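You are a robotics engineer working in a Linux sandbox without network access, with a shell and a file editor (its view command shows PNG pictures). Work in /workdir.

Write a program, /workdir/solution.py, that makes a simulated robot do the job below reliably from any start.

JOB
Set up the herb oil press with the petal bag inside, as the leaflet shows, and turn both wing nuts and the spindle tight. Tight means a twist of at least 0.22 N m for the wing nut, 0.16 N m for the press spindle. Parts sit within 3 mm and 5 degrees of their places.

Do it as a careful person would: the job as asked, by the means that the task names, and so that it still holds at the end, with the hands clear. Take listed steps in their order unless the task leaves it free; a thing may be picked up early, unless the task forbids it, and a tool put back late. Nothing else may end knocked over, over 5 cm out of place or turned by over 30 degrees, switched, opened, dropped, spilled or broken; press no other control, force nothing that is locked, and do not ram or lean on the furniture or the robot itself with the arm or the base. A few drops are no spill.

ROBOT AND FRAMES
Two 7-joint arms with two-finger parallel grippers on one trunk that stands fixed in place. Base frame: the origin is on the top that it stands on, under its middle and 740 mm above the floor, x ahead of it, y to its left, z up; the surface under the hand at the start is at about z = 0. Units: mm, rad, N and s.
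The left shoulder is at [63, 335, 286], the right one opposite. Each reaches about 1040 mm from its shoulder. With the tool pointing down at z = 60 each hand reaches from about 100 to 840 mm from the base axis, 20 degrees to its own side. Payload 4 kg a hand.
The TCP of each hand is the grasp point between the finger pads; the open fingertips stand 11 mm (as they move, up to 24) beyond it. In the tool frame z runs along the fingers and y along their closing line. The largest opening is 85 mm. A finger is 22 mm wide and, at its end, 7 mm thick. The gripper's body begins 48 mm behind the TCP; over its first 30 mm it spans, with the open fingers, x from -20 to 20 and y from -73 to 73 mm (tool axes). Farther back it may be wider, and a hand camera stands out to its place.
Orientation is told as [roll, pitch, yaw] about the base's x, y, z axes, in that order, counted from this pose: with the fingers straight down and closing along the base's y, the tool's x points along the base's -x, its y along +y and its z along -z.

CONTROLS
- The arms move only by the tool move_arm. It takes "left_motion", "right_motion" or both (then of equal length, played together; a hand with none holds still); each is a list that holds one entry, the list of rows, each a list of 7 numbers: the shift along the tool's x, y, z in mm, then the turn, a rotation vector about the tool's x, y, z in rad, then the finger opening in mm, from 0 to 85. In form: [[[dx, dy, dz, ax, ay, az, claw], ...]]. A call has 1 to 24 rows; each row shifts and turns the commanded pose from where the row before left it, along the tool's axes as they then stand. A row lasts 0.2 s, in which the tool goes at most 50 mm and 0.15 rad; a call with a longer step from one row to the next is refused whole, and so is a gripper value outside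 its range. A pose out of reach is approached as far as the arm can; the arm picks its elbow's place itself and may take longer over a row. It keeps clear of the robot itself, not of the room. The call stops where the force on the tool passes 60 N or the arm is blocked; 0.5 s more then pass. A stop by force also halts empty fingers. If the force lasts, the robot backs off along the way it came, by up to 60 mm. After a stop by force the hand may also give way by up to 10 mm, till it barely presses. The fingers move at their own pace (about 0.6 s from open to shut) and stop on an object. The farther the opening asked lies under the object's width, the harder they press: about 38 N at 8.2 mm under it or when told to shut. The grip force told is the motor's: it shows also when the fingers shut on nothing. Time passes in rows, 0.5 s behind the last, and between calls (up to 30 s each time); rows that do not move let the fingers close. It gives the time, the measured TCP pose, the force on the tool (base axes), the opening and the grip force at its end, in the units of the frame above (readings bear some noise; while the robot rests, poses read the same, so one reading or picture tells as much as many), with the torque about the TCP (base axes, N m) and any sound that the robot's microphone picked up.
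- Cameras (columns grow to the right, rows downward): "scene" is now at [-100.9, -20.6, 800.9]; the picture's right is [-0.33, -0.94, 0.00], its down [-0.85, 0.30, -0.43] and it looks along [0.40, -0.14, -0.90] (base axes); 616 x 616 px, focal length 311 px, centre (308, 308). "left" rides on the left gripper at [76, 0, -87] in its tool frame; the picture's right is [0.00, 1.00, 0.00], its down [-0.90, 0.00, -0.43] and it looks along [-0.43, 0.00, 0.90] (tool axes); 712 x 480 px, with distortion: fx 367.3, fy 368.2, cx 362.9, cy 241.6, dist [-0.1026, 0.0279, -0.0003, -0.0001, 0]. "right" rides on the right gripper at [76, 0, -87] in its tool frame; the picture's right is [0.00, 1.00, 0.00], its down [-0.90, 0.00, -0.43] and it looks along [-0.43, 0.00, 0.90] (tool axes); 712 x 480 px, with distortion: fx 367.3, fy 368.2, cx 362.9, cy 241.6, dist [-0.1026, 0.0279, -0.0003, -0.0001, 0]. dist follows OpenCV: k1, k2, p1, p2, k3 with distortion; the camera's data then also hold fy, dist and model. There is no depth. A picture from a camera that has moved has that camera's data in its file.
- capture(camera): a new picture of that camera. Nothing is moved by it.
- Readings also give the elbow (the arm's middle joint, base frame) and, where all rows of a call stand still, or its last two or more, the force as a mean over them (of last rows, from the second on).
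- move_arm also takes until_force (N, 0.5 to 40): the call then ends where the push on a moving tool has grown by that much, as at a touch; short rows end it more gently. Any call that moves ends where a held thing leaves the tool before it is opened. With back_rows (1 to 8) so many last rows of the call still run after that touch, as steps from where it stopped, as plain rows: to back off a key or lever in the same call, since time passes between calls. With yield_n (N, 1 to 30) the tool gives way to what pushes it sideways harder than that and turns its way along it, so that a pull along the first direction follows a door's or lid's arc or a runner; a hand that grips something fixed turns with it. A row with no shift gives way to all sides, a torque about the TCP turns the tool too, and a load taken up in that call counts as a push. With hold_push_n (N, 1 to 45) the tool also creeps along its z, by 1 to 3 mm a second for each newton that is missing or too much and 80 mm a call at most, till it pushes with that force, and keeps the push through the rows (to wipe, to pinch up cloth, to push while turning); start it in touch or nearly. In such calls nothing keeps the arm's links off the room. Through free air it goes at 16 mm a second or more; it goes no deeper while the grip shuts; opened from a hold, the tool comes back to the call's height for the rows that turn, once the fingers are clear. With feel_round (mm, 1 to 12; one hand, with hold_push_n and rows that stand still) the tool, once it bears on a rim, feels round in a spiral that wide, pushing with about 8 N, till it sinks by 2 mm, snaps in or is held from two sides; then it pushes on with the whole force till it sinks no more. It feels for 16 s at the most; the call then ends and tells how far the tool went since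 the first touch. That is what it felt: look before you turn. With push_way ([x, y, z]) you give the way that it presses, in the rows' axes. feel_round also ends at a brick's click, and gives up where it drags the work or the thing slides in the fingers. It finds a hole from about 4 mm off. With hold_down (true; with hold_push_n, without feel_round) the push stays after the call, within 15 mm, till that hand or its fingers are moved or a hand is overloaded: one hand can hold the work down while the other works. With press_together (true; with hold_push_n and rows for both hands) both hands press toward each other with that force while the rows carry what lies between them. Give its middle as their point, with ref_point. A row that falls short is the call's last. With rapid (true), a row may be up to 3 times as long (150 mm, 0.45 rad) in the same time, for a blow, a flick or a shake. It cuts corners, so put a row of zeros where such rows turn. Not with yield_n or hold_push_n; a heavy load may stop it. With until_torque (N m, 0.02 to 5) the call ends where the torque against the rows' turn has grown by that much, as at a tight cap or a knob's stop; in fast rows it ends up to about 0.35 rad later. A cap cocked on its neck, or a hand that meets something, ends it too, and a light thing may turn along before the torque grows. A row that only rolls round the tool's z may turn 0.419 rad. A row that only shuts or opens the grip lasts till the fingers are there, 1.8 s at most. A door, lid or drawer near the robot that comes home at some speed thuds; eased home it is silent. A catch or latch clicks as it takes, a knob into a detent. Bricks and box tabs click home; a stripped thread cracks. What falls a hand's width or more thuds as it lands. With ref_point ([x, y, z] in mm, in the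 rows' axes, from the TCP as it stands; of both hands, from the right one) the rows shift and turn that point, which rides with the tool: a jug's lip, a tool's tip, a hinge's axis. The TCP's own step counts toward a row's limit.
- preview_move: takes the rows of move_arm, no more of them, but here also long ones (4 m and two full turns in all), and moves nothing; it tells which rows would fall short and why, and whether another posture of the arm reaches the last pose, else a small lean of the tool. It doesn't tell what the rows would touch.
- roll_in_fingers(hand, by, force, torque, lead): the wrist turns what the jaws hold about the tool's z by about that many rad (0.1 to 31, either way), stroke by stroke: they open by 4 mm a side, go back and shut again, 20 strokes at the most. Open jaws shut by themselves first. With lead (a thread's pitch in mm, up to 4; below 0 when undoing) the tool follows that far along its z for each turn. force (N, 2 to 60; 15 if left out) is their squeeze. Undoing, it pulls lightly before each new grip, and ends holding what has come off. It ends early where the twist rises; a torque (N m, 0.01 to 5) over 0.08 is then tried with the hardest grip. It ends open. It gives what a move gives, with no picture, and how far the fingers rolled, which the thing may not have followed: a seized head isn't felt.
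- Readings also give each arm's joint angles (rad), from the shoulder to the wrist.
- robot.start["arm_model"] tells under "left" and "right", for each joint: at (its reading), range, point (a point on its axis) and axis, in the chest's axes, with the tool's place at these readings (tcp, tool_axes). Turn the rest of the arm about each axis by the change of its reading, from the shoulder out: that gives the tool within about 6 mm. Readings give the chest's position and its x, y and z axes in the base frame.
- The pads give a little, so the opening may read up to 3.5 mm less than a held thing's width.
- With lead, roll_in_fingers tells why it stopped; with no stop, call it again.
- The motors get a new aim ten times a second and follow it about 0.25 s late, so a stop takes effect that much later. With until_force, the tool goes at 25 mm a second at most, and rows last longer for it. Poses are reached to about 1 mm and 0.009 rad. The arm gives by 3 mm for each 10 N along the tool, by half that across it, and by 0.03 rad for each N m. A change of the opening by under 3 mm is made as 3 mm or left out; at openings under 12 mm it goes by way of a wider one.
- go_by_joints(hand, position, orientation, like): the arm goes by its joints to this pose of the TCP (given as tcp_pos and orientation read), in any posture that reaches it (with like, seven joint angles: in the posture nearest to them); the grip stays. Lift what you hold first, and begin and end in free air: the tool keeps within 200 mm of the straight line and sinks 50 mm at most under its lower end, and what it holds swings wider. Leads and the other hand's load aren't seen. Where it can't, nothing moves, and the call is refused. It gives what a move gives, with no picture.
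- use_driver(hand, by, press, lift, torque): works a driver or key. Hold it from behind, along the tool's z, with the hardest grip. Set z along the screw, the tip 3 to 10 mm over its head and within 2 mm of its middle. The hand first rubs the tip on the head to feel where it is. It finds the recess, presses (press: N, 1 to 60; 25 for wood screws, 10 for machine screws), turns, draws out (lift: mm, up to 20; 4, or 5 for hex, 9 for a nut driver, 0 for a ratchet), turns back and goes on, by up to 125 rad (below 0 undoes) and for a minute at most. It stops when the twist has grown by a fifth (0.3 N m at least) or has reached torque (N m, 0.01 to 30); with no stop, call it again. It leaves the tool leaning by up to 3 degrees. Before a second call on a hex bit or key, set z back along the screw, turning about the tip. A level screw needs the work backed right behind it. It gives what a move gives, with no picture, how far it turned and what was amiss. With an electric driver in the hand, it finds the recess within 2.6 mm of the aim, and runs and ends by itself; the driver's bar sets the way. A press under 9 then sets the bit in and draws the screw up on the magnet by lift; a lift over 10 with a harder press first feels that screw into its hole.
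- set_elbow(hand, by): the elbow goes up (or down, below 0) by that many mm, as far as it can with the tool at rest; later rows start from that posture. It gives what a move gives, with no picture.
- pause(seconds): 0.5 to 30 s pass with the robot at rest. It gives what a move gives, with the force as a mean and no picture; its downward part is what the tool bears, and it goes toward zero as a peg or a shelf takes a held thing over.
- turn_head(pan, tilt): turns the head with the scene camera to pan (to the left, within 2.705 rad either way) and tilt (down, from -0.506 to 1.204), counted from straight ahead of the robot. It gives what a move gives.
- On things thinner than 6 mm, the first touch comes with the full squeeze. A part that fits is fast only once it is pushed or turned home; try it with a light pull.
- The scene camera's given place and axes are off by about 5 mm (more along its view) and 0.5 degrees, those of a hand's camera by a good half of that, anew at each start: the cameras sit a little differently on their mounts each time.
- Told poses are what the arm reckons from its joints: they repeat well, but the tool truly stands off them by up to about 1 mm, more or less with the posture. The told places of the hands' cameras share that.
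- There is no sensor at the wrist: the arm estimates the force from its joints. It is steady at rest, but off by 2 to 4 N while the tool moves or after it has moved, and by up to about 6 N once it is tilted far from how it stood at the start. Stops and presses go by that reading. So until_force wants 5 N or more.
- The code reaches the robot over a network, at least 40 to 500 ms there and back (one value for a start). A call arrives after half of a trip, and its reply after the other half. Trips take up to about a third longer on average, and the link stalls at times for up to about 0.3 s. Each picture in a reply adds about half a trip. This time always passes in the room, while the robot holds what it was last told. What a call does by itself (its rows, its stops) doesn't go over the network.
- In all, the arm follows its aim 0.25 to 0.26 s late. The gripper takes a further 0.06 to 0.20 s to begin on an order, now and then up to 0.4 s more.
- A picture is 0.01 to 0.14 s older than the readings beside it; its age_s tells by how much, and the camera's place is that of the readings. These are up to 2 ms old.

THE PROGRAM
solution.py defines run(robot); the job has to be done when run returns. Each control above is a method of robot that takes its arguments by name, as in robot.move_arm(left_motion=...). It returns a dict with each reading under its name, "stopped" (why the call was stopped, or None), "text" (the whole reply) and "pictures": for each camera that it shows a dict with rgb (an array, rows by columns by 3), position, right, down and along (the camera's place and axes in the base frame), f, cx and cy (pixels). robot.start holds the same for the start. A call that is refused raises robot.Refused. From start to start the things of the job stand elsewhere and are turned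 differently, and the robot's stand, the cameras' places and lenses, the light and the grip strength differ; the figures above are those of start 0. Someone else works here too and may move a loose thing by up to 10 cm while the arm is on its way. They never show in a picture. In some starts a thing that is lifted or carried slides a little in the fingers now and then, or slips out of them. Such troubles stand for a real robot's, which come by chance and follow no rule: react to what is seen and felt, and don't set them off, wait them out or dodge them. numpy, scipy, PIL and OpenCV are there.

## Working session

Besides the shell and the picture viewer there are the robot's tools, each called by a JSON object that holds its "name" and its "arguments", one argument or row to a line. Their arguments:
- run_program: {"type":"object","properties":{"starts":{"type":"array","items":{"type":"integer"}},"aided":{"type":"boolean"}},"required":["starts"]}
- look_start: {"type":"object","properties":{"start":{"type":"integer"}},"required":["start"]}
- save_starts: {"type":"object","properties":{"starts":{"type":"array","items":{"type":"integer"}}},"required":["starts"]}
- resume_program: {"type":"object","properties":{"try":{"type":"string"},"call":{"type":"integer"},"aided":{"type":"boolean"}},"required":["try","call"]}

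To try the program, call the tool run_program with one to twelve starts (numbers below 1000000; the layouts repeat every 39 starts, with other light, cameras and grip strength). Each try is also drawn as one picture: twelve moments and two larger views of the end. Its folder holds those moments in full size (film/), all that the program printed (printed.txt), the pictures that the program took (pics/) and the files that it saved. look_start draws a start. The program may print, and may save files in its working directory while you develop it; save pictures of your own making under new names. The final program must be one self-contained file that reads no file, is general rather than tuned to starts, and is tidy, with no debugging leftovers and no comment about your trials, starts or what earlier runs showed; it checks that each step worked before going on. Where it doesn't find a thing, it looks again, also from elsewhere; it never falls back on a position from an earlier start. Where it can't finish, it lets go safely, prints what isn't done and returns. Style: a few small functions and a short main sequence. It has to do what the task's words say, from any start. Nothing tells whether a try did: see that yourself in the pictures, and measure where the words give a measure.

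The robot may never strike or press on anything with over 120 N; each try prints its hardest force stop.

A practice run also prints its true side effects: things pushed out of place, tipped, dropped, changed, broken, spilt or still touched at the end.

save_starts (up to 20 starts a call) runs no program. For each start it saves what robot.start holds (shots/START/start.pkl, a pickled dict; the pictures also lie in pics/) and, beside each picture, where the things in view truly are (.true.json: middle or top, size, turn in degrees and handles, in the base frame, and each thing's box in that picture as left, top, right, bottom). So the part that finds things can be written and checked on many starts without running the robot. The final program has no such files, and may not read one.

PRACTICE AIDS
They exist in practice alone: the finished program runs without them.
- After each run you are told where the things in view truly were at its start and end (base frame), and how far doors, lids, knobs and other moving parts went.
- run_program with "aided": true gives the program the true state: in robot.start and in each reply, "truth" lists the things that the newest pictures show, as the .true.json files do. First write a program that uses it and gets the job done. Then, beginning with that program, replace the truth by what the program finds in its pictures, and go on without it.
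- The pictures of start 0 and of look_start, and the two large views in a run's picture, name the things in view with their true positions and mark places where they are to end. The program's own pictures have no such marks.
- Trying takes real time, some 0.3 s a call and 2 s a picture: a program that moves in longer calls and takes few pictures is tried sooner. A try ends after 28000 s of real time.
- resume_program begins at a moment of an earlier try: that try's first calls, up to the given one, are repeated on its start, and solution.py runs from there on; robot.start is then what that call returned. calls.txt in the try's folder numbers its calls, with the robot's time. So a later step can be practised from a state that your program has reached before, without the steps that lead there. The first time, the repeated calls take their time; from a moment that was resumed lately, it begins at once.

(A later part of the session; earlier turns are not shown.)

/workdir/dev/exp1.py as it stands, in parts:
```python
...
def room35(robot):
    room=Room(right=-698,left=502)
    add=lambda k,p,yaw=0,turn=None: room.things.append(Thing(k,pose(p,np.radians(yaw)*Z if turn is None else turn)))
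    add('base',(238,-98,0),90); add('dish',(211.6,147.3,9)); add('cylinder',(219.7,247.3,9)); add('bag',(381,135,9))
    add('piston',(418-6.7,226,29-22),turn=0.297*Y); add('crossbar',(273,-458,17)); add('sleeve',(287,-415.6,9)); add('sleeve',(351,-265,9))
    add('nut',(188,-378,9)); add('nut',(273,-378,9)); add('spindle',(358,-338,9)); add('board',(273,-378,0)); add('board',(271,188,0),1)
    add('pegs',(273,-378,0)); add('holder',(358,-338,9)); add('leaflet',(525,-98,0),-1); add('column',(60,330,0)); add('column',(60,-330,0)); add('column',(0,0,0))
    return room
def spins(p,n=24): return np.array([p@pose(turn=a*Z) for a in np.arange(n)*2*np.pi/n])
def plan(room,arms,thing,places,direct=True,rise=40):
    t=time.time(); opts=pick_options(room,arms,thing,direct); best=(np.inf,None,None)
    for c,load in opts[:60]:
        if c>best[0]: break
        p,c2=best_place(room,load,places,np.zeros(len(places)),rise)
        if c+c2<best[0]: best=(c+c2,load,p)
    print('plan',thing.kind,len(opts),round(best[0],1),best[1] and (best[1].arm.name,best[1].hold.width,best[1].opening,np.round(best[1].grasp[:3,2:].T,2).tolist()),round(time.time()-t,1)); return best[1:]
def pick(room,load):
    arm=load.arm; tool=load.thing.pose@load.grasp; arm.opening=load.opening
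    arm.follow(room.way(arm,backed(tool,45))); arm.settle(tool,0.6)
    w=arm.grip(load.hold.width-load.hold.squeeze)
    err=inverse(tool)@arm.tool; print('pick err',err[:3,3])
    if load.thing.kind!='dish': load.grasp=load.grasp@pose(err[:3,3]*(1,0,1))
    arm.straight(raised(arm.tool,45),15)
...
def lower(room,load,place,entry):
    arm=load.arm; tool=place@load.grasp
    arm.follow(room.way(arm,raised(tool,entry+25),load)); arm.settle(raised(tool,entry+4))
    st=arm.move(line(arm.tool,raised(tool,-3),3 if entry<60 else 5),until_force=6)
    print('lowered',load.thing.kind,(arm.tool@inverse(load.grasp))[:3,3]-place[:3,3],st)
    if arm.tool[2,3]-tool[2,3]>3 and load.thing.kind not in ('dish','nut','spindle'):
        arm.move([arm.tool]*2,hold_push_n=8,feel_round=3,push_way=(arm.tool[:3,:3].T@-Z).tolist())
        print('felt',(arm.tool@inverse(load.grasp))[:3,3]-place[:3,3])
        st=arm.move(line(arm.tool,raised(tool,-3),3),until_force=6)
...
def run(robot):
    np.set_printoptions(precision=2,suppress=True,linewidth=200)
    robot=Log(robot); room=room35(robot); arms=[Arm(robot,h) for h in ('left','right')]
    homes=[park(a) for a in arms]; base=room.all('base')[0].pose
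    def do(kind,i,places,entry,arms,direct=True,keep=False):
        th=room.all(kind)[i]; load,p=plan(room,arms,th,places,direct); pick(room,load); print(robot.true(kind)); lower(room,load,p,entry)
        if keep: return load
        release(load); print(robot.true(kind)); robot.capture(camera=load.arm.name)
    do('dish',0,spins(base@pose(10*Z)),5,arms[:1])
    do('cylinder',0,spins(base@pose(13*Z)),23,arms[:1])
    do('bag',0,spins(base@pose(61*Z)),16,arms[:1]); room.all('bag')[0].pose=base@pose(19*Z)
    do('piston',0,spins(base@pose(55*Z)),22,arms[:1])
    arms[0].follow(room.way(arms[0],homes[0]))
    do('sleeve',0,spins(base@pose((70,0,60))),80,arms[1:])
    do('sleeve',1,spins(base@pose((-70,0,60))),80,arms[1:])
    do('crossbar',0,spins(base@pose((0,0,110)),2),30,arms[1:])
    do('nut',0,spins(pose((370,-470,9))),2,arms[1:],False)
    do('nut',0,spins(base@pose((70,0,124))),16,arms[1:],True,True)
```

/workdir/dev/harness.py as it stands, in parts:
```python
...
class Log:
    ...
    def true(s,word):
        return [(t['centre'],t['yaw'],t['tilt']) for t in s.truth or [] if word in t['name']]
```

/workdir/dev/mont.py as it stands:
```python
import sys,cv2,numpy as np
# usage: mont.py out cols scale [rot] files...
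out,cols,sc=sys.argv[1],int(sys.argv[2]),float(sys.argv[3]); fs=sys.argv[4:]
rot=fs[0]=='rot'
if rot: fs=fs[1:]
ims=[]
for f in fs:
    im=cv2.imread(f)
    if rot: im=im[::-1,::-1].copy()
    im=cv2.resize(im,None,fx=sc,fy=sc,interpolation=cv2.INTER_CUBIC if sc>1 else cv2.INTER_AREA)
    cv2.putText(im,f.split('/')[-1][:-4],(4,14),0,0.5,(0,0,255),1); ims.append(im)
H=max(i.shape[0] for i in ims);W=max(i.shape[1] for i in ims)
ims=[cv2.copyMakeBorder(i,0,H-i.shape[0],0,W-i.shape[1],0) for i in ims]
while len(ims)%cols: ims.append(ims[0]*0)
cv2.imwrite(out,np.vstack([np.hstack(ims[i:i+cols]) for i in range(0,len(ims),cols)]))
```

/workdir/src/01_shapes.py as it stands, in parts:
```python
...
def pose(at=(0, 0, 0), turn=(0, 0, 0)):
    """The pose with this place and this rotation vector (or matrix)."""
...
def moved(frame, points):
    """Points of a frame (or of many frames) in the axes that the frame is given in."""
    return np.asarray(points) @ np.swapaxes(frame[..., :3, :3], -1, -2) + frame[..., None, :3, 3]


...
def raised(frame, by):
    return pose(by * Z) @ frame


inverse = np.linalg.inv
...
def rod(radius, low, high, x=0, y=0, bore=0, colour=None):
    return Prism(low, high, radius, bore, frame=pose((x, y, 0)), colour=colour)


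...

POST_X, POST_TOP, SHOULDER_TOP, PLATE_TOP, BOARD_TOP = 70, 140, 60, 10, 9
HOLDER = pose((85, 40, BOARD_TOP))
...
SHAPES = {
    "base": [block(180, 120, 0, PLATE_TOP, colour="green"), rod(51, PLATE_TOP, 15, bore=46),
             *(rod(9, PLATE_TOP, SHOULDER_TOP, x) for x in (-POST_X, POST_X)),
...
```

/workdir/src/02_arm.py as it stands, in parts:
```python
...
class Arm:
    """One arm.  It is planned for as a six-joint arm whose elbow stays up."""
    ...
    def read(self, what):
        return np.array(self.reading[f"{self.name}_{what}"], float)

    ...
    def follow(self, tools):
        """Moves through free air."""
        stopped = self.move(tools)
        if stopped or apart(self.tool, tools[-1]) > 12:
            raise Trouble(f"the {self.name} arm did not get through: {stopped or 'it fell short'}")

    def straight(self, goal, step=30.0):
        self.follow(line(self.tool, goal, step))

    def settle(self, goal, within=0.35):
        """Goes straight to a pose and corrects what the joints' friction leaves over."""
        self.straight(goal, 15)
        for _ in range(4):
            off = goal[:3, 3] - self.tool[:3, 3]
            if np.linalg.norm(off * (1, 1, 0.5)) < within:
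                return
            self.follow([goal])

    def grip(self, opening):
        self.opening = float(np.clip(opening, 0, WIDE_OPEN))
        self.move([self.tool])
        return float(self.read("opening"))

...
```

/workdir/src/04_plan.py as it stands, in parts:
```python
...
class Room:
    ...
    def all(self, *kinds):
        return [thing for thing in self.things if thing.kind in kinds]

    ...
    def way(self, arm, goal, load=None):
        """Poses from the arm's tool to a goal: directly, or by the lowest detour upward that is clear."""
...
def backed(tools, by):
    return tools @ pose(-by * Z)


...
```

```bash
cd /workdir && cat runs/010_start35/printed.txt | cut -c1-200
```

```text
[0.2 0.  0.  0.  0.  0. ] -> [-0.08 -0.06  0.1 ] [ 0.   -1.99  2.01] [0.709, 0.141, -0.045, 1.902, 0.007, 1.094, -1.7]
[0.4 0.  0.  0.  0.  0. ] -> [-0.08 -0.06  0.2 ] [ 0.   -1.99  2.01] [0.709, 0.141, -0.045, 1.902, 0.007, 1.094, -1.7]
[0.6 0.  0.  0.  0.  0. ] -> [ 0.84 -0.99  0.1 ] [ 0.   -1.99  2.01] [0.707, 0.141, -0.044, 1.901, 0.007, 1.096, -1.698]
[0.8 0.  0.  0.  0.  0. ] -> [ 0.79 -0.91  0.1 ] [ 0.   -1.99  2.01] [0.707, 0.141, -0.044, 1.901, 0.007, 1.096, -1.698]
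[1. 0. 0. 0. 0. 0.] -> [ 1.42 -0.08  0.2 ] [ 0.   -1.99  2.01] [0.705, 0.14, -0.044, 1.904, 0.005, 1.094, -1.696]
[1.2 0.  0.  0.  0.  0. ] -> [ 1.34 -0.14  0.1 ] [ 0.   -1.99  2.01] [0.705, 0.14, -0.044, 1.904, 0.005, 1.094, -1.696]
[1.4 0.  0.  0.  0.  0. ] -> [ 1.34 -0.14  0.2 ] [ 0.   -1.99  2.01] [0.705, 0.14, -0.044, 1.904, 0.005, 1.094, -1.696]
[1.6 0.  0.  0.  0.  0. ] -> [ 1.34 -0.14  0.1 ] [ 0.   -1.99  2.01] [0.705, 0.14, -0.044, 1.904, 0.005, 1.094, -1.696]
[1.8 0.  0.  0.  0.  0. ] -> [ 1.34 -0.14  0.1 ] [ 0.   -1.99  2.01] [0.705, 0.14, -0.044, 1.904, 0.005, 1.094, -1.696]
[2. 0. 0. 0. 0. 0.] -> [ 2.25 -0.71  0.1 ] [ 0.   -1.99  2.01] [0.703, 0.141, -0.042, 1.902, 0.005, 1.094, -1.693]
[2.2 0.  0.  0.  0.  0. ] -> [ 2.19 -0.63  0.2 ] [ 0.   -1.99  2.01] [0.703, 0.141, -0.042, 1.902, 0.005, 1.094, -1.693]
[2.4 0.  0.  0.  0.  0. ] -> [2.74 0.14 0.3 ] [ 0.   -1.99  2.01] [0.703, 0.14, -0.042, 1.904, 0.005, 1.094, -1.691]
[2.6 0.  0.  0.  0.  0. ] -> [2.66 0.08 0.1 ] [ 0.   -1.99  2.01] [0.703, 0.14, -0.042, 1.904, 0.005, 1.094, -1.691]
[2.8 0.  0.  0.  0.  0. ] -> [2.66 0.08 0.2 ] [ 0.   -1.99  2.01] [0.703, 0.14, -0.042, 1.904, 0.005, 1.094, -1.691]
[2.6 0.  0.  0.  0.  0. ] -> [2.74 0.14 0.2 ] [ 0.   -1.99  2.01] [0.703, 0.14, -0.042, 1.904, 0.005, 1.094, -1.691]
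[2.4 0.  0.  0.  0.  0. ] -> [2.66 0.08 0.2 ] [ 0.   -1.99  2.01] [0.703, 0.14, -0.042, 1.904, 0.005, 1.094, -1.691]
[2.2 0.  0.  0.  0.  0. ] -> [2.8  0.06 0.2 ] [ 0.   -1.99  2.01] [0.703, 0.14, -0.042, 1.904, 0.005, 1.094, -1.691]
[2. 0. 0. 0. 0. 0.] -> [ 2.07 -0.97  0.2 ] [ 0.   -1.99  2.01] [0.705, 0.141, -0.044, 1.902, 0.007, 1.094, -1.693]
[1.8 0.  0.  0.  0.  0. ] -> [ 2.15 -0.91  0.2 ] [ 0.   -1.99  2.01] [0.703, 0.141, -0.042, 1.902, 0.005, 1.094, -1.693]
[1.6 0.  0.  0.  0.  0. ] -> [ 2.15 -0.91  0.2 ] [ 0.   -1.99  2.01] [0.703, 0.141, -0.042, 1.902, 0.005, 1.094, -1.693]
[1.4 0.  0.  0.  0.  0. ] -> [ 1.28 -0.06  0.4 ] [ 0.   -1.99  2.01] [0.705, 0.14, -0.044, 1.904, 0.007, 1.094, -1.696]
[1.2 0.  0.  0.  0.  0. ] -> [ 1.34 -0.14  0.3 ] [ 0.   -1.99  2.01] [0.705, 0.14, -0.044, 1.904, 0.005, 1.094, -1.696]
[1. 0. 0. 0. 0. 0.] -> [ 1.34 -0.14  0.3 ] [ 0.   -1.99  2.01] [0.705, 0.14, -0.044, 1.904, 0.005, 1.094, -1.696]
[0.8 0.  0.  0.  0.  0. ] -> [ 1.34 -0.14  0.3 ] [ 0.   -1.99  2.01] [0.705, 0.14, -0.044, 1.904, 0.005, 1.094, -1.696]
[0.6 0.  0.  0.  0.  0. ] -> [ 0.53 -0.73  0.3 ] [ 0.   -1.99  2.01] [0.707, 0.143, -0.044, 1.901, 0.007, 1.094, -1.698]
[0.4 0.  0.  0.  0.  0. ] -> [ 0.61 -0.67  0.4 ] [ 0.   -1.99  2.01] [0.707, 0.143, -0.044, 1.901, 0.007, 1.094, -1.698]
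[0.2 0.  0.  0.  0.  0. ] -> [ 0.61 -0.67  0.4 ] [ 0.   -1.99  2.01] [0.707, 0.143, -0.044, 1.901, 0.007, 1.094, -1.698]
[0. 0. 0. 0. 0. 0.] -> [-0.14  0.02  0.4 ] [ 0.   -1.99  2.01] [0.709, 0.141, -0.045, 1.904, 0.007, 1.094, -1.7]

[0.  0.2 0.  0.  0.  0. ] -> [-0.08 -0.06  0.4 ] [ 0.   -1.99  2.01] [0.709, 0.141, -0.045, 1.902, 0.007, 1.094, -1.7]
[0.  0.4 0.  0.  0.  0. ] -> [-0.08 -0.06  0.4 ] [ 0.   -1.99  2.01] [0.709, 0.141, -0.045, 1.902, 0.007, 1.094, -1.7]
[0.  0.6 0.  0.  0.  0. ] -> [-0.08 -0.06  0.4 ] [ 0.   -1.99  2.01] [0.709, 0.141, -0.045, 1.902, 0.007, 1.094, -1.7]
[0.  0.8 0.  0.  0.  0. ] -> [-0.08 -0.06  0.4 ] [ 0.   -1.99  2.01] [0.709, 0.141, -0.045, 1.902, 0.007, 1.094, -1.7]
[0. 1. 0. 0. 0. 0.] -> [0.67 0.61 0.4 ] [ 0.   -1.99  2.01] [0.707, 0.14, -0.045, 1.906, 0.007, 1.094, -1.698]
[0.  1.2 0.  0.  0.  0. ] -> [0.59 0.55 0.3 ] [ 0.   -1.99  2.01] [0.707, 0.14, -0.045, 1.906, 0.007, 1.094, -1.698]
[0.  1.4 0.  0.  0.  0. ] -> [-0.16  1.24  0.3 ] [ 0.   -1.99  2.01] [0.709, 0.138, -0.045, 1.908, 0.007, 1.094, -1.702]
[0.  1.6 0.  0.  0.  0. ] -> [-0.16  1.24  0.2 ] [ 0.   -1.99  2.01] [0.709, 0.138, -0.045, 1.908, 0.007, 1.094, -1.702]
[0.  1.8 0.  0.  0.  0. ] -> [-0.16  1.24  0.2 ] [ 0.   -1.99  2.01] [0.709, 0.138, -0.045, 1.908, 0.007, 1.094, -1.702]
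[0. 2. 0. 0. 0. 0.] -> [-0.16  1.24  0.2 ] [ 0.   -1.99  2.01] [0.709, 0.138, -0.045, 1.908, 0.007, 1.094, -1.702]
[0.  2.2 0.  0.  0.  0. ] -> [-0.16  1.24  0.2 ] [ 0.   -1.99  2.01] [0.709, 0.138, -0.045, 1.908, 0.007, 1.094, -1.702]
[0.  2.4 0.  0.  0.  0. ] -> [0.75 2.03 0.39] [ 0.   -1.99  2.01] [0.707, 0.136, -0.045, 1.909, 0.005, 1.093, -1.698]
[0.  2.6 0.  0.  0.  0. ] -> [0.67 1.97 0.29] [ 0.   -1.99  2.01] [0.707, 0.136, -0.045, 1.909, 0.007, 1.093, -1.698]
[0.  2.8 0.  0.  0.  0. ] -> [-0.3   2.63  0.69] [ 0.   -1.99  2.01] [0.709, 0.134, -0.045, 1.911, 0.007, 1.093, -1.702]
[0.  2.6 0.  0.  0.  0. ] -> [-0.16  2.6   0.69] [ 0.   -1.99  2.01] [0.709, 0.134, -0.045, 1.911, 0.007, 1.093, -1.702]
[0.  2.4 0.  0.  0.  0. ] -> [-0.16  2.6   0.69] [ 0.   -1.99  2.01] [0.709, 0.134, -0.045, 1.911, 0.007, 1.093, -1.702]
[0.  2.2 0.  0.  0.  0. ] -> [0.61 2.05 0.39] [ 0.   -1.99  2.01] [0.707, 0.136, -0.045, 1.909, 0.005, 1.093, -1.698]
[0. 2. 0. 0. 0. 0.] -> [0.53 1.99 0.39] [ 0.   -1.99  2.01] [0.707, 0.136, -0.045, 1.909, 0.007, 1.093, -1.698]
[0.  1.8 0.  0.  0.  0. ] -> [0.   1.36 0.6 ] [ 0.   -1.99  2.01] [0.709, 0.138, -0.045, 1.908, 0.007, 1.093, -1.702]
[0.  1.6 0.  0.  0.  0. ] -> [0.   1.36 0.7 ] [ 0.   -1.99  2.01] [0.709, 0.138, -0.045, 1.908, 0.007, 1.093, -1.702]
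[0.  1.4 0.  0.  0.  0. ] -> [0.   1.36 0.7 ] [ 0.   -1.99  2.01] [0.709, 0.138, -0.045, 1.908, 0.007, 1.093, -1.702]
[0.  1.2 0.  0.  0.  0. ] -> [0.   1.36 0.7 ] [ 0.   -1.99  2.01] [0.709, 0.138, -0.045, 1.908, 0.007, 1.093, -1.702]
[0. 1. 0. 0. 0. 0.] -> [0.   1.36 0.7 ] [ 0.   -1.99  2.01] [0.709, 0.138, -0.045, 1.908, 0.007, 1.093, -1.702]
[0.  0.8 0.  0.  0.  0. ] -> [0.85 0.37 0.6 ] [ 0.   -1.99  2.01] [0.707, 0.14, -0.045, 1.906, 0.007, 1.094, -1.698]
[0.  0.6 0.  0.  0.  0. ] -> [0.79 0.45 0.6 ] [ 0.   -1.99  2.01] [0.707, 0.14, -0.045, 1.906, 0.007, 1.093, -1.698]
[0.  0.4 0.  0.  0.  0. ] -> [-0.02 -0.14  0.7 ] [ 0.   -1.99  2.01] [0.709, 0.141, -0.045, 1.904, 0.007, 1.094, -1.702]
[0.  0.2 0.  0.  0.  0. ] -> [ 0.06 -0.08  0.7 ] [ 0.   -1.99  2.01] [0.709, 0.141, -0.045, 1.904, 0.007, 1.094, -1.7]
[0. 0. 0. 0. 0. 0.] -> [ 0.06 -0.08  0.7 ] [ 0.   -1.99  2.01] [0.709, 0.141, -0.045, 1.904, 0.007, 1.094, -1.7]

[0. 0. 0. 0. 0. 2.] -> [ 0.06 -0.08  0.7 ] [ 0.   -1.99  2.01] [0.709, 0.141, -0.045, 1.904, 0.007, 1.094, -1.7]
[0. 0. 0. 0. 0. 4.] -> [ 0.06 -0.08  0.7 ] [ 0.   -1.99  2.01] [0.709, 0.141, -0.045, 1.904, 0.007, 1.094, -1.7]
[0. 0. 0. 0. 0. 6.] -> [ 0.06 -0.08  0.7 ] [ 0.   -1.99  2.01] [0.709, 0.141, -0.045, 1.904, 0.007, 1.094, -1.7]
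[0. 0. 0. 0. 0. 8.] -> [ 0.06 -0.08  0.7 ] [ 0.   -1.99  2.01] [0.709, 0.141, -0.045, 1.904, 0.007, 1.094, -1.7]
[ 0.  0.  0.  0.  0. 10.] -> [ 0.12 -0.16 -0.4 ] [ 0.01 -1.97 10.01] [0.709, 0.14, -0.045, 1.901, 0.007, 1.096, -1.709]
[ 0.  0.  0.  0.  0. 12.] -> [ 0.12 -0.16 -0.2 ] [ 0.01 -1.97 10.01] [0.709, 0.14, -0.045, 1.901, 0.007, 1.096, -1.709]
[ 0.  0.  0.  0.  0. 14.] -> [ 0.12 -0.16 -0.2 ] [ 0.01 -1.97 10.01] [0.709, 0.14, -0.045, 1.901, 0.007, 1.096, -1.709]
[ 0.  0.  0.  0.  0. 16.] -> [ 0.12 -0.16 -0.3 ] [ 0.01 -1.97 10.01] [0.709, 0.14, -0.045, 1.901, 0.007, 1.096, -1.709]
[ 0.  0.  0.  0.  0. 18.] -> [ 0.12 -0.16 -0.3 ] [ 0.01 -1.97 10.01] [0.709, 0.14, -0.045, 1.901, 0.007, 1.096, -1.709]
[ 0.  0.  0.  0.  0. 20.] -> [ 0.12 -0.16 -0.2 ] [ 0.02 -1.94 19.01] [0.71, 0.14, -0.044, 1.902, 0.007, 1.096, -1.717]
[ 0.  0.  0.  0.  0. 18.] -> [ 0.12 -0.16 -0.2 ] [ 0.02 -1.94 19.01] [0.71, 0.14, -0.044, 1.902, 0.007, 1.096, -1.717]
[ 0.  0.  0.  0.  0. 16.] -> [ 0.12 -0.16 -0.2 ] [ 0.02 -1.94 19.01] [0.71, 0.14, -0.044, 1.902, 0.007, 1.096, -1.717]
[ 0.  0.  0.  0.  0. 14.] -> [ 0.12 -0.16 -0.2 ] [ 0.01 -1.97 10.01] [0.709, 0.14, -0.045, 1.902, 0.007, 1.096, -1.709]
[ 0.  0.  0.  0.  0. 12.] -> [ 0.12 -0.16 -0.2 ] [ 0.01 -1.97 10.01] [0.709, 0.14, -0.045, 1.902, 0.007, 1.096, -1.709]
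[ 0.  0.  0.  0.  0. 10.] -> [ 0.12 -0.16 -0.2 ] [ 0.01 -1.97 10.01] [0.709, 0.14, -0.045, 1.902, 0.007, 1.096, -1.709]
[0. 0. 0. 0. 0. 8.] -> [ 0.12 -0.16 -0.2 ] [ 0.01 -1.97 10.01] [0.709, 0.14, -0.045, 1.902, 0.007, 1.096, -1.709]
[0. 0. 0. 0. 0. 6.] -> [ 0.12 -0.16 -0.2 ] [ 1.   -1.99  2.01] [0.709, 0.14, -0.045, 1.902, 0.007, 1.096, -1.7]
[0. 0. 0. 0. 0. 4.] -> [ 0.12 -0.16 -0.2 ] [ 1.   -1.99  2.01] [0.709, 0.14, -0.045, 1.902, 0.007, 1.096, -1.7]
[0. 0. 0. 0. 0. 2.] -> [ 0.12 -0.16 -0.2 ] [ 1.   -1.99  2.01] [0.709, 0.14, -0.045, 1.902, 0.007, 1.096, -1.7]
[0. 0. 0. 0. 0. 0.] -> [ 0.12 -0.16 -0.2 ] [ 1.   -1.99  2.01] [0.709, 0.14, -0.045, 1.902, 0.007, 1.096, -1.7]

[0. 0. 0. 2. 0. 0.] -> [ 0.12 -0.16 -0.2 ] [ 1.   -1.99  2.01] [0.709, 0.14, -0.045, 1.902, 0.007, 1.096, -1.7]
[0. 0. 0. 4. 0. 0.] -> [ 0.12 -0.16 -0.2 ] [ 1.   -1.99  2.01] [0.709, 0.14, -0.045, 1.902, 0.007, 1.096, -1.7]
[0. 0. 0. 6. 0. 0.] -> [ 0.12 -0.16 -0.2 ] [ 1.   -1.99  2.01] [0.709, 0.14, -0.045, 1.902, 0.007, 1.096, -1.7]
[0. 0. 0. 8. 0. 0.] -> [ 0.12 -0.16 -0.2 ] [ 1.   -1.99  2.01] [0.709, 0.14, -0.045, 1.902, 0.007, 1.096, -1.7]
[ 0.  0.  0. 10.  0.  0.] -> [ 0.12 -0.16 -0.2 ] [ 1.   -1.99  2.01] [0.709, 0.14, -0.045, 1.902, 0.007, 1.096, -1.7]
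[ 0.  0.  0. 12.  0.  0.] -> [0.22 0.04 0.1 ] [13.   -1.99  1.02] [0.709, 0.133, -0.047, 1.913, 0.009, 1.082, -1.702]
[ 0.  0.  0. 14.  0.  0.] -> [ 0.06 -0.08  0.  ] [13.   -1.99  1.02] [0.709, 0.133, -0.047, 1.913, 0.009, 1.082, -1.702]
[ 0.  0.  0. 16.  0.  0.] -> [ 0.06 -0.08  0.  ] [13.   -1.99  1.02] [0.709, 0.133, -0.047, 1.913, 0.009, 1.082, -1.702]
[ 0.  0.  0. 18.  0.  0.] -> [ 0.06 -0.08  0.  ] [13.   -1.99  1.02] [0.709, 0.133, -0.047, 1.913, 0.009, 1.082, -1.702]
[ 0.  0.  0. 20.  0.  0.] -> [ 0.06 -0.08  0.  ] [13.   -1.99  1.02] [0.709, 0.133, -0.047, 1.913, 0.009, 1.082, -1.702]
[ 0.  0.  0. 18.  0.  0.] -> [ 0.06 -0.08  0.  ] [13.   -1.99  1.02] [0.709, 0.133, -0.047, 1.913, 0.009, 1.082, -1.702]
[ 0.  0.  0. 16.  0.  0.] -> [ 0.06 -0.08  0.  ] [13.   -1.99  1.02] [0.709, 0.133, -0.047, 1.913, 0.009, 1.082, -1.702]
[ 0.  0.  0. 14.  0.  0.] -> [ 0.06 -0.08  0.  ] [13.   -1.99  1.02] [0.709, 0.133, -0.047, 1.913, 0.009, 1.082, -1.702]
[ 0.  0.  0. 12.  0.  0.] -> [ 0.06 -0.08  0.  ] [13.   -1.99  1.02] [0.709, 0.133, -0.047, 1.913, 0.009, 1.082, -1.702]
[ 0.  0.  0. 10.  0.  0.] -> [ 0.06 -0.08  0.  ] [13.   -1.99  1.02] [0.709, 0.133, -0.047, 1.913, 0.009, 1.082, -1.702]
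[0. 0. 0. 8. 0. 0.] -> [-0.02 -0.14 -0.1 ] [ 4.   -1.99  2.01] [0.707, 0.138, -0.045, 1.906, 0.007, 1.091, -1.7]
[0. 0. 0. 6. 0. 0.] -> [ 0.01 -0.36  0.1 ] [ 6.   -1.99  2.01] [0.707, 0.138, -0.045, 1.906, 0.007, 1.089, -1.7]
[0. 0. 0. 4. 0. 0.] -> [ 0.01 -0.36  0.1 ] [ 6.   -1.99  2.01] [0.707, 0.138, -0.045, 1.906, 0.007, 1.089, -1.7]
[0. 0. 0. 2. 0. 0.] -> [ 0.01 -0.36  0.  ] [ 6.   -1.99  2.01] [0.707, 0.138, -0.045, 1.906, 0.007, 1.089, -1.7]
[0. 0. 0. 0. 0. 0.] -> [-0.09 -0.56 -0.1 ] [-1.   -1.99  2.  ] [0.707, 0.143, -0.045, 1.899, 0.005, 1.098, -1.698]

[ 0.  0. 20.  0.  0.  0.] -> [ 0.63 -0.47 20.3 ] [-3. -2.  2.] [0.705, 0.168, -0.047, 1.943, 0.007, 1.031, -1.7]
[0. 0. 0. 0. 0. 0.] -> [ 0.14 -0.02 -0.1 ] [-1.   -1.99  2.  ] [0.705, 0.141, -0.047, 1.902, 0.005, 1.096, -1.698]
[ 0.  0. 20.  0.  0.  0.] -> [ 0.15 -0.32 19.8 ] [-3. -2.  2.] [0.705, 0.168, -0.049, 1.941, 0.009, 1.033, -1.7]
[0. 0. 0. 0. 0. 0.] -> [ 0.26  0.32 -0.2 ] [-1.   -1.99  2.  ] [0.703, 0.14, -0.049, 1.902, 0.007, 1.098, -1.7]
[ 0.  0. 20.  0.  0.  0.] -> [-0.01 -0.44 20.1 ] [-3. -2.  2.] [0.703, 0.168, -0.051, 1.941, 0.009, 1.031, -1.702]
[0. 0. 0. 0. 0. 0.] -> [ 0.06 -0.08  0.  ] [-1.   -1.99  2.  ] [0.703, 0.141, -0.051, 1.902, 0.007, 1.096, -1.7]
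[ 0.  0. 20.  0.  0.  0.] -> [ 0.1  -0.24 20.  ] [-3. -2.  2.] [0.703, 0.168, -0.052, 1.941, 0.009, 1.031, -1.702]
[0. 0. 0. 0. 0. 0.] -> [-0.04 -0.28 -0.2 ] [-1.   -1.99  2.  ] [0.702, 0.141, -0.052, 1.901, 0.007, 1.096, -1.7]
[ 0.25  0.   -3.    0.    0.    0.  ] -> [ 0.04 -0.23 -3.5 ] [-1.   -1.99  2.  ] [0.702, 0.138, -0.052, 1.894, 0.007, 1.11, -1.7]
[0.25 0.   0.   0.   0.   0.  ] -> [ 0.  -0.  -0.1] [-3. -2.  2.] [0.702, 0.143, -0.052, 1.901, 0.007, 1.1, -1.7]
[ 0.5  0.  -3.   0.   0.   0. ] -> [ 0.13 -0.53 -3.1 ] [-1.   -1.99  2.  ] [0.702, 0.14, -0.052, 1.894, 0.007, 1.108, -1.698]
[0.5 0.  0.  0.  0.  0. ] -> [ 0.47 -0.64  0.9 ] [-3. -2.  2.] [0.7, 0.145, -0.052, 1.901, 0.007, 1.096, -1.698]
[ 0.75  0.   -3.    0.    0.    0.  ] -> [ 0.49 -0.52 -3.  ] [-1.   -1.99  2.  ] [0.7, 0.14, -0.052, 1.894, 0.007, 1.107, -1.698]
[0.75 0.   0.   0.   0.   0.  ] -> [ 0.49 -0.51  0.7 ] [-3. -2.  2.] [0.7, 0.145, -0.052, 1.901, 0.007, 1.096, -1.698]
[ 1.  0. -3.  0.  0.  0.] -> [ 0.51 -0.38 -3.2 ] [-1.   -1.99  2.  ] [0.7, 0.138, -0.052, 1.894, 0.007, 1.108, -1.698]
[1. 0. 0. 0. 0. 0.] -> [ 0.55 -0.59  0.7 ] [-3. -2.  2.] [0.7, 0.145, -0.052, 1.901, 0.007, 1.096, -1.698]
[ 1.25  0.   -3.    0.    0.    0.  ] -> [ 1.51 -0.39 -3.1 ] [-1.   -1.99  2.  ] [0.698, 0.14, -0.052, 1.894, 0.007, 1.108, -1.695]
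[1.25 0.   0.   0.   0.   0.  ] -> [ 1.39 -0.72  0.7 ] [-3. -2.  2.] [0.698, 0.145, -0.052, 1.901, 0.007, 1.096, -1.696]
[ 1.5  0.  -3.   0.   0.   0. ] -> [ 1.47 -0.67 -2.9 ] [-1.   -1.99  2.  ] [0.698, 0.14, -0.052, 1.894, 0.007, 1.107, -1.695]
[1.5 0.  0.  0.  0.  0. ] -> [ 1.47 -0.66  0.2 ] [-1.   -1.99  2.  ] [0.698, 0.143, -0.052, 1.899, 0.007, 1.098, -1.696]
```

```bash
cd /workdir
python -c "
import json
for t in json.load(open('shots/35/pics/000_scene.true.json')): print(t)
" 2>&1 | cut -c1-250; ls runs/009_start35/pics; python dev/mont.py a 2 1 runs/009_start35/pics/*0[1-9]*_left.png runs/009_start35/pics/0[23]*_left.png; ls v
```

```text
time_s
things
000_left.json
000_left.png
000_right.json
000_right.png
000_scene.json
000_scene.png
027_left.json
027_left.png
047_left.json
047_left.png
a.png
b.png
c.png
d.png
m0.png
m1.png
m2.png
m3.pngTraceback (most recent call last):
  File "/workdir/dev/mont.py", line 15, in <module>
    cv2.imwrite(out,np.vstack([np.hstack(ims[i:i+cols]) for i in range(0,len(ims),cols)]))
    ~~~~~~~~~~~^^^^^^^^^^^^^^^^^^^^^^^^^^^^^^^^^^^^^^^^^^^^^^^^^^^^^^^^^^^^^^^^^^^^^^^^^^^
cv2.error: OpenCV(4.12.0) /io/opencv/modules/imgcodecs/src/loadsave.cpp:1051: error: (-2:Unspecified error) could not find a writer for the specified extension in function 'imwrite_'
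```

```bash
cd /workdir && python -c "
import json
for t in json.load(open('shots/35/pics/000_scene.true.json'))['things']: print(t)
" 2>&1 | cut -c1-250; cat dev/mont.py dev/geo.py; python dev/mont.py v/a.png 2 1 runs/009_start35/pics/027_left.png runs/009_start35/pics/047_left.png; cat runs/009_start35/calls.txt | head -50
```

```text
{'name': 'press base', 'centre': [238.0, -98.0, 70.0], 'size': [180.0, 120.0, 140.0], 'yaw': -90.0, 'tilt': 0, 'foot_top_z': [0.0, 140.0], 'box': [285, 303, 356, 356]}
{'name': 'drip dish', 'centre': [212.0, 147.0, 22.0], 'size': [90.0, 90.0, 26.0], 'yaw': -89.0, 'tilt': 0, 'foot_top_z': [9.0, 35.0], 'box': [213, 334, 249, 369]}
{'name': 'perforated cylinder', 'centre': [220.0, 247.0, 41.0], 'size': [58.0, 58.0, 64.0], 'yaw': -89.0, 'tilt': 0, 'foot_top_z': [9.0, 73.0], 'box': [175, 337, 206, 366]}
{'name': 'petal bag', 'centre': [381.0, 135.0, 27.0], 'size': [46.0, 46.0, 36.0], 'yaw': -176.0, 'tilt': 0, 'foot_top_z': [9.0, 45.0], 'box': [223, 286, 241, 304]}
{'name': 'wooden piston', 'centre': [418.0, 226.0, 29.0], 'size': [50.0, 50.0, 46.0], 'yaw': -116.0, 'tilt': 17, 'foot_top_z': [-3.0, 61.0], 'box': [193, 281, 211, 300]}
{'name': 'crossbar', 'centre': [273.0, -458.0, 24.0], 'size': [172.0, 30.0, 14.0], 'yaw': 0.0, 'tilt': 0, 'foot_top_z': [17.0, 31.0], 'box': [424, 272, 454, 319]}
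{'name': 'spacer sleeve', 'centre': [287.0, -416.0, 34.0], 'size': [18.0, 18.0, 50.0], 'yaw': 109.0, 'tilt': 0, 'foot_top_z': [9.0, 59.0], 'box': [420, 287, 432, 301]}
{'name': 'spacer sleeve', 'centre': [351.0, -265.0, 34.0], 'size': [18.0, 18.0, 50.0], 'yaw': 160.0, 'tilt': 0, 'foot_top_z': [9.0, 59.0], 'box': [365, 276, 374, 290]}
{'name': 'wing nut', 'centre': [188.0, -378.0, 21.0], 'size': [42.0, 18.0, 23.0], 'yaw': 0.0, 'tilt': 0, 'foot_top_z': [9.0, 32.0], 'box': [419, 321, 428, 336]}
{'name': 'wing nut', 'centre': [273.0, -378.0, 21.0], 'size': [42.0, 18.0, 23.0], 'yaw': 0.0, 'tilt': 0, 'foot_top_z': [9.0, 32.0], 'box': [409, 295, 417, 309]}
{'name': 'press spindle', 'centre': [358.0, -338.0, 51.0], 'size': [46.0, 46.0, 84.0], 'yaw': 180.0, 'tilt': 0, 'foot_top_z': [9.0, 93.0], 'box': [388, 260, 405, 279]}
{'name': 'press leaflet', 'centre': [525.0, -98.0, 133.0], 'size': [420.0, 193.0, 265.0], 'yaw': -91.0, 'tilt': 0, 'foot_top_z': [0.0, 265.0], 'box': [216, 161, 378, 284]}
{'name': 'screw board', 'centre': [273.0, -378.0, 19.0], 'size': [240.0, 270.0, 37.0], 'yaw': -90.0, 'tilt': 0, 'foot_top_z': [0.0, 37.0], 'box': [361, 262, 458, 355]}
import sys,cv2,numpy as np
# usage: mont.py out cols scale [rot] files...
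out,cols,sc=sys.argv[1],int(sys.argv[2]),float(sys.argv[3]); fs=sys.argv[4:]
rot=fs[0]=='rot'
if rot: fs=fs[1:]
ims=[]
for f in fs:
    im=cv2.imread(f)
    if rot: im=im[::-1,::-1].copy()
    im=cv2.resize(im,None,fx=sc,fy=sc,interpolation=cv2.INTER_CUBIC if sc>1 else cv2.INTER_AREA)
    cv2.putText(im,f.split('/')[-1][:-4],(4,14),0,0.5,(0,0,255),1); ims.append(im)
H=max(i.shape[0] for i in ims);W=max(i.shape[1] for i in ims)
ims=[cv2.copyMakeBorder(i,0,H-i.shape[0],0,W-i.shape[1],0) for i in ims]
while len(ims)%cols: ims.append(ims[0]*0)
cv2.imwrite(out,np.vstack([np.hstack(ims[i:i+cols]) for i in range(0,len(ims),cols)]))
"""dev: measure shapes with edge fits"""
import numpy as np, cv2, json, glob
from scipy.optimize import least_squares
from scipy.spatial.transform import Rotation as Rot
def rotm(v): return cv2.Rodrigues(np.asarray(v,float))[0]
class V:
    def __init__(s,f):
        s.d=json.load(open(f[:-4]+'.json')); s.bgr=cv2.imread(f); s.im=cv2.GaussianBlur(s.bgr.astype('f4'),(0,0),.7)
        s.hand='left' if 'left' in f else 'right'; s.name=f
        s.R=np.array([s.d['right'],s.d['down'],s.d['along']]).T; u,_,vt=np.linalg.svd(s.R); s.R=u@vt; s.p=np.array(s.d['position'])
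    def cam(s,c): return s.p+s.R@c[:3], s.R@rotm(c[3:]/100)
    def proj(s,P,c):
        p,R=s.cam(c); q=(P-p)@R; x=q[:,0]/q[:,2]; y=q[:,1]/q[:,2]; k1,k2,p1,p2,k3=s.d['dist']; r=x*x+y*y; g=1+k1*r+k2*r*r
        return np.c_[(x*g+2*p1*x*y+p2*(r+2*x*x))*s.d['f']+s.d['cx'],(y*g+p1*(r+2*y*y)+2*p2*x*y)*s.d['fy']+s.d['cy']]
    def ray(s,uv,c):
        K=np.array([[s.d['f'],0,s.d['cx']],[0,s.d['fy'],s.d['cy']],[0,0,1]]); n=cv2.undistortPoints(np.array(uv,float).reshape(-1,1,2),K,np.array(s.d['dist'],float))[:,0]
        p,R=s.cam(c); return p,np.c_[n,np.ones(len(n))]@R.T
def circle(c,r,n=60,ax=None):
    a=np.arange(n)*2*np.pi/n; P=np.c_[np.cos(a),np.sin(a),0*a]; T=np.c_[-np.sin(a),np.cos(a),0*a]
    if ax is not None: P=P@ax.T;T=T@ax.T
    return np.array(c)+r*P,T
def line(a,b,n=12):
    a=np.array(a,float);b=np.array(b,float);t=(np.arange(n)+.5)/n
    return a+t[:,None]*(b-a),np.tile((b-a)/np.linalg.norm(b-a),(n,1))
def sides(c,r,z0,z1,eye,n=10):
    d=eye[:2]-np.array(c[:2]); L=np.linalg.norm(d); a=np.arctan2(d[1],d[0]); b=np.arccos(min(1,r/L)); o=[]
    for s in (1,-1):
        x,y=np.array(c[:2])+r*np.array([np.cos(a+s*b),np.sin(a+s*b)]); o.append(line([x,y,z0],[x,y,z1],n))
    return o
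def fit(model,x0,views,names,fixed=(),sched=(8,6,4,3,2,2)):
    """model(params,view)->list of (P,T)"""
    free=[k for k in x0 if k not in fixed]; x=dict(x0)
    def cc(x,v): return np.array([x[f'{v.hand[0]}{i}'] for i in range(6)])
    def pts(x,v):
        l=model(x,v,v.cam(cc(x,v))[0]); P=np.vstack([a for a,b in l]);T=np.vstack([b for a,b in l]); uv=v.proj(P,cc(x,v)); t=v.proj(P+.1*T,cc(x,v))-uv
        t/=np.linalg.norm(t,axis=1)[:,None]+1e-9; return uv,np.c_[t[:,1],-t[:,0]]
    for L in sched:
        obs=[]
        for v in views:
            uv,n=pts(x,v); d=np.arange(-L-1,L+1.01,.25); S=(uv[:,None]+n[:,None]*d[None,:,None]).astype('f4')
            pr=cv2.remap(v.im,S[...,0],S[...,1],cv2.INTER_CUBIC); g=np.linalg.norm(pr[:,4:]-pr[:,:-4],axis=2); dd=d[2:-2]
            k=(g*np.exp(-.5*(dd/L)**2)).argmax(1); m=g[np.arange(len(k)),k]
            for _ in range(4):
                kk=np.clip(k[:,None]+np.array([-1,0,1]),0,len(dd)-1); k=kk[np.arange(len(k)),np.take_along_axis(g,kk,1).argmax(1)]
            w=np.clip((m-4)/15,0,1)*(uv>3).all(1)*(uv<[708,476]).all(1)*(np.abs(dd[k])<L)
            obs.append((uv+n*dd[k][:,None],n,w))
        def res(z):
            y=dict(x);y.update(zip(free,z))
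            return np.concatenate([w*((pts(y,v)[0]-o)*n).sum(1) for v,(o,n,w) in zip(views,obs)]+[[(y[k]-x0[k])*.1 for k in free]])
        r=least_squares(res,[x[k] for k in free],loss='cauchy',f_scale=L/5,max_nfev=12); x.update(zip(free,r.x))
    e=np.abs(r.fun[r.fun!=0]); print('median',np.median(e).round(2),{k:round(float(x[k]),2) for k in free})
    return x,[pts(x,v)[0] for v in views]
def show(views,uvs,out,size=500,cols=3):
    ims=[]
    for v,uv in zip(views,uvs):
        ok=(uv>0).all(1)&(uv<[712,480]).all(1); u=uv[ok] if ok.any() else np.array([[300,200.]])
        c=(u.min(0)+u.max(0))/2; h=(u.max(0)-u.min(0)).max()/2+15; s=size/2/h
        M=np.array([[-s,0,size/2+s*c[0]],[0,-s,size/2+s*c[1]]]); im=cv2.warpAffine(v.bgr,M,(size,size),flags=cv2.INTER_CUBIC)
        im=(255*(im/255.)**.7).astype('u1')
        for p in u@M[:,:2].T+M[:,2]: cv2.circle(im,(int(p[0]*4),int(p[1]*4)),4,(255,0,255),-1,cv2.LINE_AA,2)
        ims.append(im)
    while len(ims)%cols: ims.append(ims[0]*0)
    cv2.imwrite(out,np.vstack([np.hstack(ims[i:i+cols]) for i in range(0,len(ims),cols)]))
def VV(*l): return [V(glob.glob(f'runs/{a}_start35/pics/{b}_*.png')[0]) for a,b in (s.split('/') for s in l)]
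def rect(v,c,o,ex,ey,xr,yr,size=500,grid=10):
    s=size/max(xr[1]-xr[0],yr[1]-yr[0]); X,Y=np.meshgrid(xr[0]+np.arange(size)/s,yr[1]-np.arange(size)/s)
    P=np.array(o)+X.reshape(-1,1)*np.array(ex)+Y.reshape(-1,1)*np.array(ey); uv=v.proj(P,c).astype('f4').reshape(size,size,2)
    im=cv2.remap(v.bgr,uv[...,0],uv[...,1],cv2.INTER_CUBIC); im=(255*(im/255.)**.6).astype('u1'); ov=im.copy()
    for x in range(int(np.ceil(xr[0]/grid))*grid,int(xr[0]+size/s),grid):
        u=int(round((x-xr[0])*s)); cv2.line(ov,(u,0),(u,size),(255,255,0),1); cv2.putText(im,str(x),(u+1,size-3),0,.35,(0,0,255));cv2.putText(ov,str(x),(u+1,size-3),0,.35,(0,0,255))
    for y in range(int(np.ceil((yr[1]-size/s)/grid))*grid,int(yr[1])+1,grid):
        u=int(round((yr[1]-y)*s)); cv2.line(ov,(0,u),(size,u),(255,255,0),1); cv2.putText(im,str(y),(1,u-1),0,.35,(0,0,255));cv2.putText(ov,str(y),(1,u-1),0,.35,(0,0,255))
    return cv2.addWeighted(im,.65,ov,.35,0)
1 1.4 s move_arm
2 8.7 s go_by_joints
3 9.9 s move_arm
4 18.8 s go_by_joints
5 24.9 s move_arm
6 26.1 s move_arm
7 26.9 s move_arm
8 27.7 s move_arm
9 28.4 s move_arm
10 29.4 s move_arm
11 30.6 s move_arm
12 34.2 s move_arm
13 35.2 s move_arm
14 36.0 s move_arm
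15 36.8 s move_arm
16 37.6 s move_arm
17 38.4 s move_arm
18 39.8 s move_arm
19 40.8 s move_arm
20 42.0 s move_arm
21 42.0 s capture
22 48.6 s move_arm
23 49.8 s move_arm
24 50.6 s move_arm
25 51.4 s move_arm
26 52.2 s move_arm
27 53.2 s move_arm
28 54.4 s move_arm
29 58.0 s move_arm
30 59.1 s move_arm
31 59.9 s move_arm
32 60.8 s move_arm
33 61.7 s move_arm
34 64.7 s move_arm
35 65.6 s move_arm
36 66.8 s move_arm
37 66.9 s capture
```

View /workdir/v/a.png

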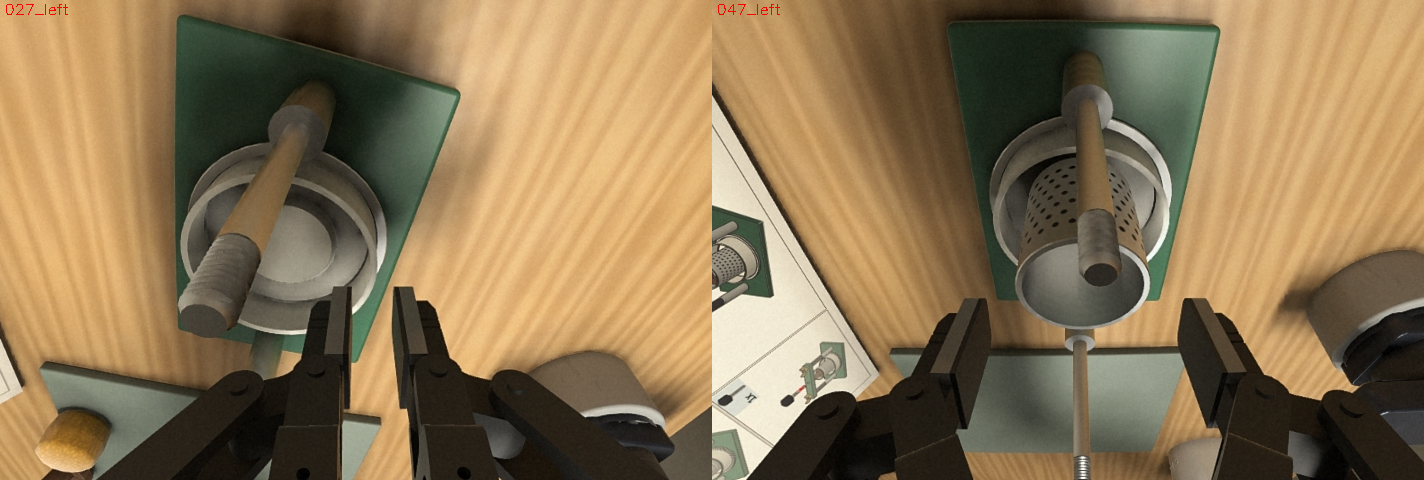

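```bash
cd /workdir && python - <<'E'
s=open('src/02_arm.py').read()
a=s.index("    def settle("); b=s.index("    def grip(")
s=s[:a]+'''    def settle(self, goal, tip=(0, 0, 0)):
        """Brings a point of the tool as near to its place at a goal as the arm can; it moves in whole millimetres."""
        self.straight(goal, 15)
        for _ in range(2):
            off = (moved(goal, [tip]) - moved(self.tool, [tip]))[0]
            if np.abs(off * (1, 1, 0.7)).max() > 0.6:
                self.follow([pose(np.round(off)) @ self.tool])

'''+s[b:]
open('src/02_arm.py','w').write(s)
s=open('src/01_shapes.py').read().replace("70, 140, 60, 10, 9","70, 140, 62, 12, 9").replace("rod(51, PLATE_TOP, 15,","rod(51, PLATE_TOP, 17,")
open('src/01_shapes.py','w').write(s)
s=open('dev/exp1.py').read()
s=s.replace("arm.settle(tool,0.6)","arm.settle(tool)").replace("arm.settle(raised(tool,entry+4))","arm.settle(raised(tool,entry+4),inverse(load.grasp)[:3,3])")
s=s.replace("pose(10*Z)","pose(12*Z)").replace("pose(13*Z)","pose(16*Z)").replace("pose(61*Z)","pose(65*Z)").replace("pose(19*Z)","pose(21*Z)").replace("pose(55*Z)","pose(57*Z)").replace("0,60))","0,62))").replace("0,110))","0,112))").replace("0,124))","0,126))")
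open('dev/exp1.py','w').write(s)
E
cat src/01_shapes.py src/02_arm.py src/04_plan.py dev/exp1.py > solution.py; cat > /tmp/t.py <<'E'
import pickle,types
exec(open('solution.py').read())
np.set_printoptions(precision=2,suppress=True)
st=pickle.load(open(f'shots/35/start.pkl','rb')); r=types.SimpleNamespace(start=st)
arms=[Arm(r,h) for h in ('left','right')]; room=room35(r); base=room.all('base')[0].pose
for a in arms: a.reading=dict(st); a.reading[a.name+'_joint angles']=[0]*7; a.reading[a.name+'_tcp_pos']=(330,a.side*400,400); a.reading[a.name+'_orientation']=(0,0,3.14)
room.all('dish')[0].pose=base@pose(12*Z); room.all('cylinder')[0].pose=base@pose(16*Z)
for kind,i,pl,d in [('bag',0,spins(base@pose(65*Z)),1),('piston',0,spins(base@pose(57*Z)),1)]:
    th=room.all(kind)[i]; load,p=plan(room,arms[:1],th,pl,d)
    if load:
        t=time.time(); w=room.way(load.arm,backed(th.pose@load.grasp,45)); print(len(w),time.time()-t); th.pose=p if kind!='bag' else base@pose(21*Z)
E
python /tmp/t.py
```

```text
plan bag 228 4.1 ('left', 46, 62, [[-0.0, 0.0, -1.0], [0.0, -0.0, 42.58]]) 3.1
10 0.013932943344116211
plan piston 300 4.4 ('left', 20, 36, [[-0.0, 0.0, -1.0], [0.0, -0.0, 51.21]]) 3.1
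9 0.012056350708007812
```

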